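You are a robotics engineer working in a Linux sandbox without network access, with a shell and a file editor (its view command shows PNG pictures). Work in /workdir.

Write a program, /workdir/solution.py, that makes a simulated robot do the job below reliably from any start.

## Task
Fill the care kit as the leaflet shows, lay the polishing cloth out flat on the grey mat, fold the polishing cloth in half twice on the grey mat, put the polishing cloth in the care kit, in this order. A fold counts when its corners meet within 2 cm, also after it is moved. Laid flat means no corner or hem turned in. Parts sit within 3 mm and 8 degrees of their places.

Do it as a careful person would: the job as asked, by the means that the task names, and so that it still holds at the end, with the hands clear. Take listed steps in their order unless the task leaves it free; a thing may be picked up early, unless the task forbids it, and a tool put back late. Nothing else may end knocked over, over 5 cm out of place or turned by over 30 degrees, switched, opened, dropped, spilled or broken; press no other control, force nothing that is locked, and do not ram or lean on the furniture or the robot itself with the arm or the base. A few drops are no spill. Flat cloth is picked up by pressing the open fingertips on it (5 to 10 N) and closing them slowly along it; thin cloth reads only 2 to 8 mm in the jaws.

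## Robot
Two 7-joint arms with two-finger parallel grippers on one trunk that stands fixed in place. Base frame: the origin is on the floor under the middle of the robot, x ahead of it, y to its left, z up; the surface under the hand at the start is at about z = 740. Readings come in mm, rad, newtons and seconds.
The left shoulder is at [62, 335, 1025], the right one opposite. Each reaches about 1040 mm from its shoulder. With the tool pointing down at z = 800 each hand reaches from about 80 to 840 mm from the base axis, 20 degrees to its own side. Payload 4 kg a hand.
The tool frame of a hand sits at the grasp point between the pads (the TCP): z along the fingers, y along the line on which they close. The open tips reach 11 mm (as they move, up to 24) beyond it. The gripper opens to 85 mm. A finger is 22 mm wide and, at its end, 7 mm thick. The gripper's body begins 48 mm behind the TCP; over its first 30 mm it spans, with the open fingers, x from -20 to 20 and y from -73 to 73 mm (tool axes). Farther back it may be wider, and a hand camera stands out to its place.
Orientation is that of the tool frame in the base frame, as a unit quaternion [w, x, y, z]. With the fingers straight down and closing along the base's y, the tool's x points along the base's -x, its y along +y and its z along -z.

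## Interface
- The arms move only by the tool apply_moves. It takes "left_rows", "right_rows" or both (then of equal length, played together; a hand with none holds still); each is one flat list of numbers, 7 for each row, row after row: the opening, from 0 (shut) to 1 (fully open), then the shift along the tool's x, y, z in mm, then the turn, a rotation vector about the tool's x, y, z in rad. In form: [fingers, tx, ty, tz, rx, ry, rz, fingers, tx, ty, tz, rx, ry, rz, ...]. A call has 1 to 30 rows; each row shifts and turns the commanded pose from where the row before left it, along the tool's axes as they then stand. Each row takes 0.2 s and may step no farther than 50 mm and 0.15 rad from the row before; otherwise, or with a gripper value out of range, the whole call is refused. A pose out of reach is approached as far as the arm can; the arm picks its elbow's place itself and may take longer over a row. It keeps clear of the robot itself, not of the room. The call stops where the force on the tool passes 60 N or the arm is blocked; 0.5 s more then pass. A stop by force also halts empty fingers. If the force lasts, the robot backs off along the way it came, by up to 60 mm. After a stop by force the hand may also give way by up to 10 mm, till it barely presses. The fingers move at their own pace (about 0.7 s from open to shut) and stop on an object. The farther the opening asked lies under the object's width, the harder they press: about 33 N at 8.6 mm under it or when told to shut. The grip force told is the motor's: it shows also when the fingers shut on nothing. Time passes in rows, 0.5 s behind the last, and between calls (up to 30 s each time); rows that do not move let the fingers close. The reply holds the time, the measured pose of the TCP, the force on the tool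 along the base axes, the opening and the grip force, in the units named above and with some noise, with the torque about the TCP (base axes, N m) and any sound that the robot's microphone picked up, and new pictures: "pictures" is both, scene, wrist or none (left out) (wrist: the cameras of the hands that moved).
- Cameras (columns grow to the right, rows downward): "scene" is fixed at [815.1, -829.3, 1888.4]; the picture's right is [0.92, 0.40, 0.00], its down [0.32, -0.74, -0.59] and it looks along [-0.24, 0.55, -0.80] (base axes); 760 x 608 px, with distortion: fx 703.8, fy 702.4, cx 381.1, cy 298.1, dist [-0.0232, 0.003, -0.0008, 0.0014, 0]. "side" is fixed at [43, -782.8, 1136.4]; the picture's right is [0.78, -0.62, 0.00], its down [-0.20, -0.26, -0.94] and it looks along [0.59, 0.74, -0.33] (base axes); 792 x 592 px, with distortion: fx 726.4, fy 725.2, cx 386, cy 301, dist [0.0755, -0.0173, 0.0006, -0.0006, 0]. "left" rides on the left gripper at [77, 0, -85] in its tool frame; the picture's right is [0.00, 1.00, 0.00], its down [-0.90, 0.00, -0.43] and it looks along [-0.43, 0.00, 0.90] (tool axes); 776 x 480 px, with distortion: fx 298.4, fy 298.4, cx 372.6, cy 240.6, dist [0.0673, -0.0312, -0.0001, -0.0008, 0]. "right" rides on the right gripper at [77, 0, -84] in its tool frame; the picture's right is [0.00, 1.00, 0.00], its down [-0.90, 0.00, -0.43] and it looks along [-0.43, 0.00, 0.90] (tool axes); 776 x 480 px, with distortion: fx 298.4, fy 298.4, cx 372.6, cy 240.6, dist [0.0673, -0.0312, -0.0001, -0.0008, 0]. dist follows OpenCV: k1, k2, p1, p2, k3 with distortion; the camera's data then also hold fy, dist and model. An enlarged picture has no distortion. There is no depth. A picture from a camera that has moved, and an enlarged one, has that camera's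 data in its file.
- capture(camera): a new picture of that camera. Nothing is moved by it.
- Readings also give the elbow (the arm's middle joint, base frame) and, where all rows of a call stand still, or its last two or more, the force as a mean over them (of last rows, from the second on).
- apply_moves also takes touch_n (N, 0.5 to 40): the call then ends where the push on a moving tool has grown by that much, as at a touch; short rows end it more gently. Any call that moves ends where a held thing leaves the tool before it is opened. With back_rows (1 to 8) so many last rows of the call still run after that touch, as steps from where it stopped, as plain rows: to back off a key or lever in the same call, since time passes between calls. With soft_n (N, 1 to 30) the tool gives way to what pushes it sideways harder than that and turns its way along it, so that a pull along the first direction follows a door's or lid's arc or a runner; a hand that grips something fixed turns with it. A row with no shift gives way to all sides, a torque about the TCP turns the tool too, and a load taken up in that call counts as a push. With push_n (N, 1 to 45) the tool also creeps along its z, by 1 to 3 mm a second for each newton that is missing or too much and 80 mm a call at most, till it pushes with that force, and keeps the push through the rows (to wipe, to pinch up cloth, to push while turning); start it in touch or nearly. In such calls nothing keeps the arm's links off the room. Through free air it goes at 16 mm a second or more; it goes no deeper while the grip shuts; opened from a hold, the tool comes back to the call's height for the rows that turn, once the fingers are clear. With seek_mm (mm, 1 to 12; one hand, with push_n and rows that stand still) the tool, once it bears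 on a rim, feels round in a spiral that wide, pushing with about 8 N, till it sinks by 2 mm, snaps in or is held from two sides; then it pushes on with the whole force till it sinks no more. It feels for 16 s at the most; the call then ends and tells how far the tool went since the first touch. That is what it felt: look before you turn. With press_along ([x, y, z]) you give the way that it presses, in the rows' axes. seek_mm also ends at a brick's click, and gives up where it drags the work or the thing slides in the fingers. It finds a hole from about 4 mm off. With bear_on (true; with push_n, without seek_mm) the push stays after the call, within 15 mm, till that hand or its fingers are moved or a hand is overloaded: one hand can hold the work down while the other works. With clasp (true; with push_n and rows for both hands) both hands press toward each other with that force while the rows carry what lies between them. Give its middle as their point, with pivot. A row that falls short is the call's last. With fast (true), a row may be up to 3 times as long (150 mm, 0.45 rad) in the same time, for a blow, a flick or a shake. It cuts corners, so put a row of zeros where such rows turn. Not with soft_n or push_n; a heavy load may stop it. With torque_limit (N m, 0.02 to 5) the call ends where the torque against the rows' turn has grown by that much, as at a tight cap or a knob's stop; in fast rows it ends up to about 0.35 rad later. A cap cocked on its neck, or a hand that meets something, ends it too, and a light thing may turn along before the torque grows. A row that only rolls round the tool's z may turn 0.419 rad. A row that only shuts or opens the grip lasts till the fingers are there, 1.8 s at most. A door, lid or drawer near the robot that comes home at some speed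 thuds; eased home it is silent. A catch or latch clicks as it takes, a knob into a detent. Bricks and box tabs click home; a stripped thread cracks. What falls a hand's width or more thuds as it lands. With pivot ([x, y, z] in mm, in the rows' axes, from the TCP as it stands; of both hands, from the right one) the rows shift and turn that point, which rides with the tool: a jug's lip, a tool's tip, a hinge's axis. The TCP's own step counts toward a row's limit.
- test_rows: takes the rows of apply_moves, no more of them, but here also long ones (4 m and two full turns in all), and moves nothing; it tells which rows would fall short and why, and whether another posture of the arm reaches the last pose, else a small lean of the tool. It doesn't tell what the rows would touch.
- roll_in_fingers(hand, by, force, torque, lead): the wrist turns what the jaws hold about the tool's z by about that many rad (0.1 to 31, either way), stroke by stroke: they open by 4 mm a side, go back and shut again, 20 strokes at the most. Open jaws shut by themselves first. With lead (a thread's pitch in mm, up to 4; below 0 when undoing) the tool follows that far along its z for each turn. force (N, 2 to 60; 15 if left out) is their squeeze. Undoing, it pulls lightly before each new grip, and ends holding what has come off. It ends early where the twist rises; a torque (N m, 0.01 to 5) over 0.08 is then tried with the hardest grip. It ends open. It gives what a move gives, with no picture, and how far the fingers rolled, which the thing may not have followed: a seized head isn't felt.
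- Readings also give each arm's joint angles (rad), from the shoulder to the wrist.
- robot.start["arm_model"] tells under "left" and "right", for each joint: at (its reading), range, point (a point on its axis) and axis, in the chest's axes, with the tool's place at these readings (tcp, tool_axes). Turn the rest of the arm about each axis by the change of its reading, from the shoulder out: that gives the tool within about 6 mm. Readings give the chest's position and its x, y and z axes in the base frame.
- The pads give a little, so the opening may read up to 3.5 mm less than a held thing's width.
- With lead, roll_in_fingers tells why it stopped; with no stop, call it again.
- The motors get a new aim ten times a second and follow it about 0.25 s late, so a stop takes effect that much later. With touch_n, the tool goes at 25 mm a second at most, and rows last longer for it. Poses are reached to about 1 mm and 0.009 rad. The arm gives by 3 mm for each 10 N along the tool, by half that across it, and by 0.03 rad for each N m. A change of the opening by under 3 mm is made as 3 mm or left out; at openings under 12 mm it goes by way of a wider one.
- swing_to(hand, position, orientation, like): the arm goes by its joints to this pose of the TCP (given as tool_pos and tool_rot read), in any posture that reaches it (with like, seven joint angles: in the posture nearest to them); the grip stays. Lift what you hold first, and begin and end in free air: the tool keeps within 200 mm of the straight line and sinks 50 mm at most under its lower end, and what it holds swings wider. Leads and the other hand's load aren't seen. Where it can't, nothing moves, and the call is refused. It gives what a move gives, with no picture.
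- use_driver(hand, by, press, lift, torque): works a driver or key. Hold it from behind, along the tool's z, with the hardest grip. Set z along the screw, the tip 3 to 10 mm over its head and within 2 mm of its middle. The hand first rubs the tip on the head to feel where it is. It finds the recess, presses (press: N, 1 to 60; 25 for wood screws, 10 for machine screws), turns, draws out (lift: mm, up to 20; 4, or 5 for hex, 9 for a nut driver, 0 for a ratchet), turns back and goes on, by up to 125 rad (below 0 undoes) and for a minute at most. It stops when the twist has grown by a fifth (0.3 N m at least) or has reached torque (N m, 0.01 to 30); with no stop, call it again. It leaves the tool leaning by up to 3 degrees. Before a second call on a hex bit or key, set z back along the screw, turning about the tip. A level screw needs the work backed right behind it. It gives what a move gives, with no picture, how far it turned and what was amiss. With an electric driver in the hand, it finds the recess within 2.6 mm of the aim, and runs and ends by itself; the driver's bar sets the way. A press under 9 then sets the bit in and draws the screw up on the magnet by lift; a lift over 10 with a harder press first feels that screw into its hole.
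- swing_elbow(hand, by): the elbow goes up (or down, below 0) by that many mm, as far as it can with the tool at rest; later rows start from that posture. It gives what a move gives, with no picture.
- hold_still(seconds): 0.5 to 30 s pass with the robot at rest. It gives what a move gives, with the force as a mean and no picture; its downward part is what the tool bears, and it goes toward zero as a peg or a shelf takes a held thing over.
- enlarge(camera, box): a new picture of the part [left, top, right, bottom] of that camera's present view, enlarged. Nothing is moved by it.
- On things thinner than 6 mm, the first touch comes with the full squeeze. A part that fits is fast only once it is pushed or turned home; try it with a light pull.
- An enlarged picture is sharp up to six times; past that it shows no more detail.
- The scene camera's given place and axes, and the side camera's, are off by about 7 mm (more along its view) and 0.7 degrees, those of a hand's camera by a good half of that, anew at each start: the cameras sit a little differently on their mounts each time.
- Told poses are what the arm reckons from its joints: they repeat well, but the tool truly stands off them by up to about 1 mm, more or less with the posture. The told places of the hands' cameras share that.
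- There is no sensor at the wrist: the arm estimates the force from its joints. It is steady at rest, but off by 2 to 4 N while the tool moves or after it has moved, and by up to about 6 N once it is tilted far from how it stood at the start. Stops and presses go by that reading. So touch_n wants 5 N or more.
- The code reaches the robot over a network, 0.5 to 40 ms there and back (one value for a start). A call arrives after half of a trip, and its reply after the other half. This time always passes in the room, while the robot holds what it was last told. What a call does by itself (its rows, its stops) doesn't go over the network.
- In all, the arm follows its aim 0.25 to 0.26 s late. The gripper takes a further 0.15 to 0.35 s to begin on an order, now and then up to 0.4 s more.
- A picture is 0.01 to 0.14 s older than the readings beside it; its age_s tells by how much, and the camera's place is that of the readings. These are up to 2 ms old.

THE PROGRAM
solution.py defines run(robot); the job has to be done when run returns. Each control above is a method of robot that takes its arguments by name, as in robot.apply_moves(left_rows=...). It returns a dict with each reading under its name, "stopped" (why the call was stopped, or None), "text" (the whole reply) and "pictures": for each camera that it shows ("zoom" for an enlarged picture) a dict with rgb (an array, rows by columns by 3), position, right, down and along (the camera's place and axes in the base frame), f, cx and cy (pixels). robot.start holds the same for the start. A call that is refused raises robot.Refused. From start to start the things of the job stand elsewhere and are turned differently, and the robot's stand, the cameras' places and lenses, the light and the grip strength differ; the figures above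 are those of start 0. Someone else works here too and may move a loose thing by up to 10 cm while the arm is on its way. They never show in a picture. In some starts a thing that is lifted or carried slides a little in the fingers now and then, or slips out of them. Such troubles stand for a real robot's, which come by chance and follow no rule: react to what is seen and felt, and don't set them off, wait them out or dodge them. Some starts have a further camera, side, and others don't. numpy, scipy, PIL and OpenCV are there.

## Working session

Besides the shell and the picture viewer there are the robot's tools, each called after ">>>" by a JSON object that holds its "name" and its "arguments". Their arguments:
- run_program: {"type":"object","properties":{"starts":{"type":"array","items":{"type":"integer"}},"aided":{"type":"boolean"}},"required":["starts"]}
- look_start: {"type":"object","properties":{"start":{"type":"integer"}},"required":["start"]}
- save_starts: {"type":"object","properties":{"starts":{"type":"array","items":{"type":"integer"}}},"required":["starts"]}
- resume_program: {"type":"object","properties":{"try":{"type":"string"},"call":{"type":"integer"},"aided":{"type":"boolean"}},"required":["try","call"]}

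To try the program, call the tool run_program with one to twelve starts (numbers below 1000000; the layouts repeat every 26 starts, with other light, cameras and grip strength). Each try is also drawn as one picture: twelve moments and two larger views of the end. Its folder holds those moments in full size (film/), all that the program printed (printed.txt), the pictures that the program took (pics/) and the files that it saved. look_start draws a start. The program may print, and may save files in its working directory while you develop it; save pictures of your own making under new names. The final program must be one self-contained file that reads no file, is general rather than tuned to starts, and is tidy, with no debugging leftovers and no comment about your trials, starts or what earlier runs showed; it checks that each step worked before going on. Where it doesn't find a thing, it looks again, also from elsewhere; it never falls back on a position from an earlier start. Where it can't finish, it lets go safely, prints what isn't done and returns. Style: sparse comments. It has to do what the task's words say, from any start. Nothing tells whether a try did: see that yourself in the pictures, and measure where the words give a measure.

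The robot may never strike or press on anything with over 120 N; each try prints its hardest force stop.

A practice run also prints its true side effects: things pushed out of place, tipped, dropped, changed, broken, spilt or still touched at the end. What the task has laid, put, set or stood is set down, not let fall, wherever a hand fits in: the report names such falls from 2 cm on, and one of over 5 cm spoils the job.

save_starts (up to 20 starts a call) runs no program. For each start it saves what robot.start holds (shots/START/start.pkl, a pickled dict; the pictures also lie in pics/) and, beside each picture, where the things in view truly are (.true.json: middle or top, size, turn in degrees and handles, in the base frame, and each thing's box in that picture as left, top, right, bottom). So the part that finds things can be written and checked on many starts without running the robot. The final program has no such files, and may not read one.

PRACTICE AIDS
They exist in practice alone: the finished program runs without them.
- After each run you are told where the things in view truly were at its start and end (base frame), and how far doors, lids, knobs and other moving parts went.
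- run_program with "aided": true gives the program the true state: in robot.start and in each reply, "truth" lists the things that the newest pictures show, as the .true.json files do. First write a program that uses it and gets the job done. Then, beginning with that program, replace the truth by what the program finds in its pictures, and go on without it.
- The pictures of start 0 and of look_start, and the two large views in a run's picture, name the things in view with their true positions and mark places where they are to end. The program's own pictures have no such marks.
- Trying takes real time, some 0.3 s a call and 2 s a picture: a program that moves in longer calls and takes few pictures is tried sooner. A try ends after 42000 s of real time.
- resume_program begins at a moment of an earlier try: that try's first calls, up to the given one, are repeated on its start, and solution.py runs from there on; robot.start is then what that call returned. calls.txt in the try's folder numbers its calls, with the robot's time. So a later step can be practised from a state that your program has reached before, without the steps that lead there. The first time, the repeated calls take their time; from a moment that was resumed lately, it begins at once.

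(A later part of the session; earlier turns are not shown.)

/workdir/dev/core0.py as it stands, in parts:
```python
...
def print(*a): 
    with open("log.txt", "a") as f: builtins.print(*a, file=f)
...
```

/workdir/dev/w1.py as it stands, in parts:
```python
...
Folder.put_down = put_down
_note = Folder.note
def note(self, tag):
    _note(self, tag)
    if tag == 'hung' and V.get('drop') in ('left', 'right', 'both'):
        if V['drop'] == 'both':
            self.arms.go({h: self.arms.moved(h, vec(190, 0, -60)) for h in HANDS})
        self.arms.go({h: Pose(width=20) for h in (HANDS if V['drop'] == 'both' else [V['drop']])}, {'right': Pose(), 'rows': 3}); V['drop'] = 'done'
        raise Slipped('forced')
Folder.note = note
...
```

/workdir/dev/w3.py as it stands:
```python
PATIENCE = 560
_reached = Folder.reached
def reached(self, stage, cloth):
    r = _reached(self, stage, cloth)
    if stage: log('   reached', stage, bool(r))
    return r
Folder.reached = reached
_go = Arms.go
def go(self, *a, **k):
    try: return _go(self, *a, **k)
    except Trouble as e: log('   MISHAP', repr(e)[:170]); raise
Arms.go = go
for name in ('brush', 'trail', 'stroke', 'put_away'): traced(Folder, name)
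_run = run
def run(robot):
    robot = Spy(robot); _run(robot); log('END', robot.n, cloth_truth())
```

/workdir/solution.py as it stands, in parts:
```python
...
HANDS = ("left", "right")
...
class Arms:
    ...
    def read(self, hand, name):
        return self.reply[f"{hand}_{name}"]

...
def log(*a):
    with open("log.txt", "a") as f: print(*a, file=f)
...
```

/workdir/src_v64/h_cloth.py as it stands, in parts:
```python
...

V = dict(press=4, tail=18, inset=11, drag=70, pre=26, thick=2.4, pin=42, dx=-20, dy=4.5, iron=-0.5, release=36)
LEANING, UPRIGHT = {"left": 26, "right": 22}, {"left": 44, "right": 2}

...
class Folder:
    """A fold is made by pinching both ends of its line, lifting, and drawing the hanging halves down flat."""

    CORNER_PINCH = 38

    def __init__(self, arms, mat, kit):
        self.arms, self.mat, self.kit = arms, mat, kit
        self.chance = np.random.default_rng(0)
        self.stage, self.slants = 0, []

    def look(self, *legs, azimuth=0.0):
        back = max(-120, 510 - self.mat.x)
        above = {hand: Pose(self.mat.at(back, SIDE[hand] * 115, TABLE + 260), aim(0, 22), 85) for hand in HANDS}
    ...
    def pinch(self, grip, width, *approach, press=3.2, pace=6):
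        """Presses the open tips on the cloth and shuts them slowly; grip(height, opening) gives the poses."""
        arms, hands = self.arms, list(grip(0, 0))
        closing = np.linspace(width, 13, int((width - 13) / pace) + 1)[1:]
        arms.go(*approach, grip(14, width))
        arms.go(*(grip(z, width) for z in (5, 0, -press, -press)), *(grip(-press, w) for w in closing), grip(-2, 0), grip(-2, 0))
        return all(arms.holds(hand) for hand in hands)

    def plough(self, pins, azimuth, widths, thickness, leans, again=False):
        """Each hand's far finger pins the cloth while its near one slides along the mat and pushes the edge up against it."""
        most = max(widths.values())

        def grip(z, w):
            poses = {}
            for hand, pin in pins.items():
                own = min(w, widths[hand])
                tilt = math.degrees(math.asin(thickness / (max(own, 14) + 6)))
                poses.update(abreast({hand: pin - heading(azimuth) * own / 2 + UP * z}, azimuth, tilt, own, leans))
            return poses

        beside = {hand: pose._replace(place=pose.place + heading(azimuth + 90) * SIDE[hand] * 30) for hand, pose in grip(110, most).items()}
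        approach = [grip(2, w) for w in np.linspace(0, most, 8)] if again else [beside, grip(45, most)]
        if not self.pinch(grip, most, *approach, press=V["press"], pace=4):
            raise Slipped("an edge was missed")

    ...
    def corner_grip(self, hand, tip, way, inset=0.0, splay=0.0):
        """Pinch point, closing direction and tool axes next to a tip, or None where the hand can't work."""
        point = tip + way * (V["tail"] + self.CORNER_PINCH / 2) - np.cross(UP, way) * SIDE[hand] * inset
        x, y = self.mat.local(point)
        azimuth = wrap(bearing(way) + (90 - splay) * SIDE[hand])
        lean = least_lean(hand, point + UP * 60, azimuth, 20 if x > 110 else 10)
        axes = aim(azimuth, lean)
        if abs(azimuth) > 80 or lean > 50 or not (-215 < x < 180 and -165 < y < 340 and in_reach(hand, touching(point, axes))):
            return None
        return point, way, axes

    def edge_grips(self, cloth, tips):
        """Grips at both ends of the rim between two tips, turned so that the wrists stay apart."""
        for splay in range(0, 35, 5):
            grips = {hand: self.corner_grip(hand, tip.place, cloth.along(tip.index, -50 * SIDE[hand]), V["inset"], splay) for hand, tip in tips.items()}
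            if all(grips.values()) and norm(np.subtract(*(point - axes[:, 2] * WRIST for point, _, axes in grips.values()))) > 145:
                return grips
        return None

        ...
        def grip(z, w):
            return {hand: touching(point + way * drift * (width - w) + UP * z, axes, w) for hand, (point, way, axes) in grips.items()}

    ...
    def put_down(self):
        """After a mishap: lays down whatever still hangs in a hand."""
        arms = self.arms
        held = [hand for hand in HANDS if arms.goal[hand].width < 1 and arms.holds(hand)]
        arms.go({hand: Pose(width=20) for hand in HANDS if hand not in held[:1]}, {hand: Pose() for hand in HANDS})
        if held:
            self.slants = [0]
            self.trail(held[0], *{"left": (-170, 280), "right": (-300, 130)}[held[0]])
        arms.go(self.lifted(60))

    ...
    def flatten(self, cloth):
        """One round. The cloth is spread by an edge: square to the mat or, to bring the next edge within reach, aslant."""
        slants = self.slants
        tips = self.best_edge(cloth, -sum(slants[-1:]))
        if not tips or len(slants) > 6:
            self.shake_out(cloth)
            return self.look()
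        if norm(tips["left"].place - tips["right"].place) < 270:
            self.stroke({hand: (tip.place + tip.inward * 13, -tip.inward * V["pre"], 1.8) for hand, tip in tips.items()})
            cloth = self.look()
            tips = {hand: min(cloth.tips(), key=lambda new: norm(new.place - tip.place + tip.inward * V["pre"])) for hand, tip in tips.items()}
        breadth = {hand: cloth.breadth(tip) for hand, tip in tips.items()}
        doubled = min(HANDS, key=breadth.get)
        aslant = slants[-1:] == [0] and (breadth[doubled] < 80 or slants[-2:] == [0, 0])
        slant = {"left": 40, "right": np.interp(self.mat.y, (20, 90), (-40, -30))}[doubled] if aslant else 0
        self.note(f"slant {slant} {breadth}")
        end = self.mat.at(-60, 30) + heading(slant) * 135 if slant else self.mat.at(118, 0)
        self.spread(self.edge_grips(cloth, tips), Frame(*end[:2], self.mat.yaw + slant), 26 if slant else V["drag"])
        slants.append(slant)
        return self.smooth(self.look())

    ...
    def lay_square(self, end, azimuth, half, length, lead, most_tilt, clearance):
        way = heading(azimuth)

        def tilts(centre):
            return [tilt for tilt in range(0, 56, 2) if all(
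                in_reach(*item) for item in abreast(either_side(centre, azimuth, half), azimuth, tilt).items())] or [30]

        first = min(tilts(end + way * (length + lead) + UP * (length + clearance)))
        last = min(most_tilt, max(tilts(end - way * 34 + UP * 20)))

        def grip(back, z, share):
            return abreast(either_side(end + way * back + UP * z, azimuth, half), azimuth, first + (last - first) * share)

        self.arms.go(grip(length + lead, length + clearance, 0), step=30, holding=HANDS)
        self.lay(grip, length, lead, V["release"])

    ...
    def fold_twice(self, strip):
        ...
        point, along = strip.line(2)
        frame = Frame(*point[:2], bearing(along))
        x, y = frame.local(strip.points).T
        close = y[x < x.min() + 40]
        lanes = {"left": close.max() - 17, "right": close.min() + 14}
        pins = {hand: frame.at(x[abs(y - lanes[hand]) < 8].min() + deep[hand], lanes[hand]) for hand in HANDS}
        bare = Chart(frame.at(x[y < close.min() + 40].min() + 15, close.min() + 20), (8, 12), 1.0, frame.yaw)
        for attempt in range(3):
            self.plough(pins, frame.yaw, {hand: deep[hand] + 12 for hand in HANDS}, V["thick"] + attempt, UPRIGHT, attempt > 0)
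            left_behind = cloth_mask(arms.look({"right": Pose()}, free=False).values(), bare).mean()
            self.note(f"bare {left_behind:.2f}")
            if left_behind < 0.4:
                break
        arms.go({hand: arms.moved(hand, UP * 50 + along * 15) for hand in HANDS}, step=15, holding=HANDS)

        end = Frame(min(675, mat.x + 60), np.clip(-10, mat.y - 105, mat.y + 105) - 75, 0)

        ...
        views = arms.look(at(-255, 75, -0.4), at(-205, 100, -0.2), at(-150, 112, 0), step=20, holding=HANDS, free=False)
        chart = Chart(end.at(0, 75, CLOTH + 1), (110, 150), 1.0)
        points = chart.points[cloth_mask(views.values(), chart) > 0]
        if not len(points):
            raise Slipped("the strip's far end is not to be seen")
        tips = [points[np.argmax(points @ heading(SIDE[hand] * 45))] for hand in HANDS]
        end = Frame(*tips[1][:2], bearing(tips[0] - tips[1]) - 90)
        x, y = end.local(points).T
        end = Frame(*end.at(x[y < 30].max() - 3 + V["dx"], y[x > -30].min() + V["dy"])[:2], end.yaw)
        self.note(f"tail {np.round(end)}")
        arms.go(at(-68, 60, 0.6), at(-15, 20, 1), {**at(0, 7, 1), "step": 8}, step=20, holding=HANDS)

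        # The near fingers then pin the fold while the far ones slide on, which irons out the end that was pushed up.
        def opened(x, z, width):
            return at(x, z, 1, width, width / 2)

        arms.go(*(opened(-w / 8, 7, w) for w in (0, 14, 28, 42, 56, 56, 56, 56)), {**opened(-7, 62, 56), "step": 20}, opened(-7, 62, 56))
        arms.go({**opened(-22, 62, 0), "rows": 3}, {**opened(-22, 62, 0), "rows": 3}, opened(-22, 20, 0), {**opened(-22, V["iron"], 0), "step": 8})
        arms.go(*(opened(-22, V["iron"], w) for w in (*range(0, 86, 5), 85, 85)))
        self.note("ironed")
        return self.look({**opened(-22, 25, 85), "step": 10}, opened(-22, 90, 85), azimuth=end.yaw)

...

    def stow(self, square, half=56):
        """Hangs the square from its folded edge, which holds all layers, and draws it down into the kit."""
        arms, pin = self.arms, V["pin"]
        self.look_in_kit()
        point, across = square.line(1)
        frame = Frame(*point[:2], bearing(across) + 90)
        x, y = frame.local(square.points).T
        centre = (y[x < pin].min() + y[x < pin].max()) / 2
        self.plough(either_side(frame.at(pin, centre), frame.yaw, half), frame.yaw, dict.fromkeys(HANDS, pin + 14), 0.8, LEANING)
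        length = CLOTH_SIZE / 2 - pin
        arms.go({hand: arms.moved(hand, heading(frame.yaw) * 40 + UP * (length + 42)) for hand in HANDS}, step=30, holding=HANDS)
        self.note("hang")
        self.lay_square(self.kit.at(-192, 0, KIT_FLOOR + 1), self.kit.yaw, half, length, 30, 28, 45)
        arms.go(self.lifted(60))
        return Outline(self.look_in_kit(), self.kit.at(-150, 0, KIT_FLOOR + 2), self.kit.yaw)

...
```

>>> {"name": "resume_program", "arguments": {"try": "063_start442", "call": 105, "aided": true}}

```text
start 442: the program ran to its end; ended at 353 s after 10 calls; force stops 0; side effects: none; picture: runs/069_start442/film.png
truly, at the start (base frame, mm): link tube middle [605.0, 358.0, 769.0], turned -48.0 degrees; cleaner bottle middle [671.0, 206.0, 776.0], turned 177.0 degrees; polish tin middle [589.0, 259.0, 754.0], turned 154.0 degrees; black loupe middle [766.0, 289.0, 757.0], turned -10.0 degrees; polishing cloth middle [627.0, -71.0, 748.0], its own corners [[506.0, -50.0, 741.0], [457.0, -130.0, 749.0], [724.0, -157.0, 741.0], [728.0, 84.0, 742.0]], 44% lying open; grey mat top [615.0, -60.0, 740.0], turned -90.0 degrees; care kit top [557.0, -382.0, 745.0], turned -90.0 degrees; care kit middle [595.0, -382.0, 753.0], turned -90.0 degrees
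truly, at the end (base frame, mm): link tube middle [708.0, -465.0, 774.0], turned -66.0 degrees; cleaner bottle middle [708.0, -298.0, 781.0], turned -174.0 degrees; polish tin middle [708.0, -355.0, 759.0], turned 156.0 degrees; black loupe middle [709.0, -414.0, 762.0], turned -23.0 degrees; polishing cloth middle [555.0, -381.0, 750.0], its own corners [[625.0, -452.0, 755.0], [626.0, -449.0, 753.0], [627.0, -460.0, 749.0], [625.0, -454.0, 746.0]], 26% lying open; grey mat top [615.0, -60.0, 740.0], turned -90.0 degrees; care kit top [558.0, -381.0, 745.0], turned -90.0 degrees; care kit middle [596.0, -381.0, 753.0], turned -90.0 degrees; steel clamp nut middle [478.0, -744.0, 755.0], turned -90.0 degrees; tool rest middle [545.0, -766.0, 765.0], turned -90.0 degrees; clamp board middle [512.0, -766.0, 753.0], turned -90.0 degrees; steel clamp nut middle [478.0, -788.0, 755.0], turned -90.0 degrees; brass bearing cap middle [618.0, -770.0, 752.0], turned -90.0 degrees
```

>>> {"name": "resume_program", "arguments": {"try": "063_start442", "call": 105, "aided": true}}

```text
start 442: the program ran to its end; ended at 350 s after 10 calls; force stops 0; side effects: none; picture: runs/070_start442/film.png
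truly, at the start (base frame, mm): link tube middle [605.0, 358.0, 769.0], turned -48.0 degrees; cleaner bottle middle [671.0, 206.0, 776.0], turned 177.0 degrees; polish tin middle [589.0, 259.0, 754.0], turned 154.0 degrees; black loupe middle [766.0, 289.0, 757.0], turned -10.0 degrees; polishing cloth middle [627.0, -71.0, 748.0], its own corners [[506.0, -50.0, 741.0], [457.0, -130.0, 749.0], [724.0, -157.0, 741.0], [728.0, 84.0, 742.0]], 44% lying open; grey mat top [615.0, -60.0, 740.0], turned -90.0 degrees; care kit top [557.0, -382.0, 745.0], turned -90.0 degrees; care kit middle [595.0, -382.0, 753.0], turned -90.0 degrees
truly, at the end (base frame, mm): link tube middle [708.0, -465.0, 774.0], turned -66.0 degrees; cleaner bottle middle [708.0, -298.0, 781.0], turned -174.0 degrees; polish tin middle [708.0, -355.0, 759.0], turned 156.0 degrees; black loupe middle [709.0, -414.0, 762.0], turned -23.0 degrees; polishing cloth middle [569.0, -379.0, 749.0], its own corners [[640.0, -444.0, 755.0], [647.0, -436.0, 754.0], [647.0, -458.0, 749.0], [645.0, -448.0, 746.0]], 28% lying open; grey mat top [615.0, -60.0, 740.0], turned -90.0 degrees; care kit top [558.0, -381.0, 745.0], turned -90.0 degrees; care kit middle [596.0, -381.0, 753.0], turned -90.0 degrees; steel clamp nut middle [478.0, -744.0, 755.0], turned -90.0 degrees; tool rest middle [545.0, -766.0, 765.0], turned -90.0 degrees; clamp board middle [512.0, -766.0, 753.0], turned -90.0 degrees; steel clamp nut middle [478.0, -788.0, 755.0], turned -90.0 degrees; brass bearing cap middle [618.0, -770.0, 752.0], turned -90.0 degrees
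```

```bash
cd /workdir; for r in $(ls runs | tail -5); do grep -h "runs/\|workdir\|shut\|hang\|laid\|Trace\|Error" runs/$r/log.txt | cut -c1-200; done
```

```text
/workdir/runs/066_start442 {'look': 0}
    shut l=3.3/35 r=5.3/7 [[-4.1, -1.6, 5.7], [-5.3, -0.7, 9.0]] moved [[-1, -6, -1], [2, -3, 0], [2, -3, 0], [3, -1, 0]] max 11
    hang l=2.6/35 r=5.0/5 [[-1.1, -0.9, -2.5], [-0.4, -0.3, 0.0]] moved [[8, 8, 6], [7, 11, 4], [0, 0, 0], [-8, 5, 2]] max 16
    laid l=36.3/0 r=37.0/0 [[-1.7, -1.3, -2.3], [-0.6, -0.4, 0.6]] moved [[-2, 8, 6], [-1, 12, 4], [0, 0, 0], [-3, 9, -3]] max 12
/workdir/runs/067_start442 {'press': 7, 'end': 5}
    shut l=3.3/35 r=4.0/20 [[-5.0, -1.5, 9.0], [-4.0, 0.4, 11.8]] moved [[-2, -5, 0], [1, -2, 1], [1, -3, 0], [1, -1, 0]] max 12
    hang l=3.3/34 r=3.6/35 [[-0.9, -1.5, -2.5], [-0.2, 0.6, 1.0]] moved [[15, 8, 6], [14, 12, 4], [0, 0, 0], [-7, 8, -1]] max 23
    laid l=36.0/0 r=35.6/0 [[-2.2, -2.9, -2.1], [-0.1, -1.7, 1.0]] moved [[-2, 9, 6], [-2, 12, 4], [0, 0, 0], [0, 10, -3]] max 12
/workdir/runs/068_start442 {'peel': 18}
    shut l=3.6/9 r=3.6/6 [[-4.0, -1.6, 6.3], [-4.9, -0.4, 9.0]] moved [[-1, -3, -1], [-1, -2, 0], [0, -2, 0], [0, -1, 0]] max 13
    hang l=3.3/7 r=3.3/4 [[-1.0, -0.1, -1.7], [-0.1, -1.0, 0.8]] moved [[13, -10, 23], [12, -6, 21], [0, 0, 0], [-5, -1, 1]] max 29
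    laid l=35.6/0 r=36.3/0 [[-1.6, -2.1, -1.1], [-0.8, -1.0, 2.3]] moved [[-17, -10, -2], [-14, -5, -1], [0, 0, 0], [-2, 9, -4]] max 24
/workdir/runs/069_start442 {'pace': 2}
    shut l=3.3/35 r=3.6/35 [[-4.5, -1.0, 3.9], [-3.8, -0.9, 7.1]] moved [[-1, -4, 0], [3, -1, 1], [5, 0, 0], [5, 1, 0]] max 10
    hang l=3.3/34 r=3.6/35 [[-2.8, -1.8, -1.4], [-0.3, 0.3, -0.1]] moved [[14, 7, 6], [14, 11, 5], [0, 0, 0], [-7, 4, 3]] max 22
    laid l=36.3/0 r=36.0/0 [[-2.4, -3.2, -2.7], [-1.0, 0.0, 2.7]] moved [[-2, 8, 6], [-1, 11, 4], [0, 0, 0], [-2, 6, -3]] max 11
/workdir/runs/070_start442 {'pin': 28}
    shut l=6.9/15 r=6.9/11 [[-4.1, -3.7, 4.0], [-4.2, -0.1, 8.2]] moved [[-1, -3, -1], [2, -1, 0], [2, -2, 0], [1, 0, 0]] max 12
    hang l=6.3/13 r=6.3/10 [[-2.5, -1.3, -3.2], [-1.5, -1.0, -0.6]] moved [[6, 14, 11], [8, 21, 5], [0, 0, 0], [-8, 5, 3]] max 23
    laid l=35.6/0 r=36.3/0 [[-2.0, -3.0, -2.0], [-0.5, -1.4, 1.5]] moved [[-7, 14, 6], [0, 22, 5], [0, 0, 0], [-2, 10, -3]] max 22
```

```bash
cd /workdir && python - <<'E'
s = open('src/h_cloth.py').read()
def rep(a, b):
    global s
    assert a in s, a
    s = s.replace(a, b)
rep('V = dict(press=4, tail=18, inset=11, drag=70, pre=26, thick=2.4, pin=42, dx=-20, dy=4.5, iron=-0.5, release=36)\n', '')
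rep('    CORNER_PINCH = 38\n', '    CORNER_PINCH, CORNER_TAIL = 38, 18\n')
rep('V["tail"]', 'self.CORNER_TAIL'); rep('V["inset"]', '11'); rep('V["drag"]', '70'); rep('V["pre"]', '26'); rep('V["release"]', '36')
rep('V["thick"] + attempt, UPRIGHT, attempt > 0)', '2.4 + attempt, UPRIGHT, 4, 4, attempt > 0)')
rep('- 3 + V["dx"]', '- 23'); rep('V["dy"]', '4.5'); rep('V["iron"]', '-0.5')
rep('def stow(self, square, half=56):', 'def stow(self, square, half=56, pin=42):'); rep('arms, pin = self.arms, V["pin"]', 'arms = self.arms')
rep('def plough(self, pins, azimuth, widths, thickness, leans, again=False):', 'def plough(self, pins, azimuth, widths, thickness, leans, press, pace, again=False):')
rep('press=V["press"], pace=4)', 'press=press, pace=pace)')
rep('0.8, LEANING)\n', '0.8, LEANING, 6.5, 2.5)\n        self.note("shut")\n')
rep('grip(-2, 0), grip(-2, 0))', '*[grip(min(-2, 2 - press), 0)] * 2)')
open('src/h_cloth.py', 'w').write(s)
t = open('dev/w3.py').read().replace('PATIENCE = 560', 'PATIENCE = 750')
t += '''
_note = Folder.note
def note(self, tag):
    if tag == 'shut': self.arms.reply = self.arms.robot.capture(camera='right')
    _note(self, tag)
    if tag == 'shut': log('      F', [self.arms.read(h, 'contact_force') for h in HANDS])
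Folder.note = note
'''
open('dev/w3.py', 'w').write(t)
E
cat > dev/final.sh <<'E'
#!/bin/bash
cd /workdir; cat src/[a-i]_*.py | python -c "
import sys,re
s = sys.stdin.read()
s = re.sub(r'\n\n    def note\(self, tag\):\n        pass', '', s)
s = re.sub(r'\n *(self\.note\(|is_seated\.last).*', '', s)
print(s.rstrip())" > solution.py; python dev/undef.py solution.py x | grep -v "CELL\|HALF\|CORNER_"; grep -n "note(" solution.py; wc -l solution.py
E
chmod +x dev/final.sh; dev/final.sh; python dev/t8.py 2>&1 | tail -3 | cut -c1-200; python dev/t9.py 2>&1 | tail -2 | cut -c1-200; dev/mk.sh dev/w3.py | grep -v "CELL\|HALF\|CORNER_"; grep -n "truth\|finger_force" runs/063_start442/printed.txt | head -2; python - <<'E'
import pickle,glob
print([f for f in glob.glob('/workdir/runs/0[45]*/log.txt') if 'capture' in open(f).read()][:2])
E
```

```text
unused local y0 in hide_hand
unused local y1 in hide_hand
unused local z0 in hide_hand
unused local z1 in hide_hand
unused local outlines in calibrate
unused local frames in calibrate
unused local chart in candidates
unused local depth in telltale
unused local run in __init__
unused local s in split
unused local pictures in look
unused local change in facing
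unused local tip in room
unused local half in room
unused local back in search
unused local height in search
unused local azimuth in search
unused local lean in viewpoints
unused local ahead in viewpoints
unused local arms in check_sockets
unused local back in look
unused local splay in edge_grips
unused local lean in apart
unused local lack in tug
unused local out in tug
unused local arms in look_in_kit
unused local x in survey
1559 solution.py
   next 1 -50
   next -1 -30
  t 372.7 True True True
24 121.0 cpu 0.4 IN-blu60/51 l5/20/99>[-25 330] IN-red49/59 l-0/20/99>[-25 230] IN-bla44/44 IN-gre51/99
25 137.8 cpu 0.5 l-6/20/49>[-175  305] IN-blu58/58 l-5/20/99>[-175  330] IN-red59/60 IN-bla50/34 l-2/20/99>[-125  230] IN-gre52/99
[]
```

```bash
cd /workdir; ls; ls dev src; wc -l src/*.py solution.py; cat dev/w3.py; cat dev/mk.sh; cat dev/final.sh
```

```text
dev
pics
runs
shots
solution.py
src
src_v23
src_v25
src_v44
src_v49
src_v51
src_v62
src_v64
start0
view
dev:
cases.py
core0.py
crop.py
cz.py
e1.py
e2.py
e3.py
e4.py
e5.py
e6.py
e7.py
e8.py
fake.py
final.sh
folds.py
ik.py
last.sh
lg.sh
mk.sh
mkr.sh
mont.py
off.py
p1.py
p2.py
p3.py
p4.py
p5.py
p6.py
pv.py
rel.py
show.sh
spy.py
sq.py
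t1.py
t10.py
t11.py
t12.py
t13.py
t14.py
t15.py
t16.py
t17.py
t18.py
t2.py
t3.py
t4.py
t5.py
t6.py
t7.py
t8.py
t9.py
top.py
truth.py
tv.py
undef.py
v0.py
v1.py
v2.py
w0.py
w1.py
w2.py
w3.py
w4.py
w5.py
wc.py
x1.py
x2.py
x3.py
x4.py
x5.py
x6.py
x7.py
x8.py
x9.py
y1.py
y2.py
z1.py
z2.py
z3.py
zz.sh

src:
a_base.py
b_view.py
c_site.py
d_part_sight.py
e_cloth_sight.py
f_arms.py
g_parts.py
h_cloth.py
i_run.py
    68 src/a_base.py
    88 src/b_view.py
   150 src/c_site.py
   191 src/d_part_sight.py
   103 src/e_cloth_sight.py
   196 src/f_arms.py
   315 src/g_parts.py
   421 src/h_cloth.py
    43 src/i_run.py
  1679 solution.py
  3254 total
PATIENCE = 750
_reached = Folder.reached
def reached(self, stage, cloth):
    r = _reached(self, stage, cloth)
    if stage: log('   reached', stage, bool(r))
    return r
Folder.reached = reached
_go = Arms.go
def go(self, *a, **k):
    try: return _go(self, *a, **k)
    except Trouble as e: log('   MISHAP', repr(e)[:170]); raise
Arms.go = go
for name in ('brush', 'trail', 'stroke', 'put_away'): traced(Folder, name)
_run = run
def run(robot):
    robot = Spy(robot); _run(robot); log('END', robot.n, cloth_truth())

_note = Folder.note
def note(self, tag):
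    if tag == 'shut': self.arms.reply = self.arms.robot.capture(camera='right')
    _note(self, tag)
    if tag == 'shut': log('      F', [self.arms.read(h, 'contact_force') for h in HANDS])
Folder.note = note
#!/bin/bash
cd /workdir; cat src/[a-i]_*.py dev/spy.py dev/wc.py dev/w0.py "$@" > solution.py; python dev/undef.py solution.py
#!/bin/bash
cd /workdir; cat src/[a-i]_*.py | python -c "
import sys,re
s = sys.stdin.read()
s = re.sub(r'\n\n    def note\(self, tag\):\n        pass', '', s)
s = re.sub(r'\n *(self\.note\(|is_seated\.last).*', '', s)
print(s.rstrip())" > solution.py; python dev/undef.py solution.py x | grep -v "CELL\|HALF\|CORNER_"; grep -n "note(" solution.py; wc -l solution.py
```

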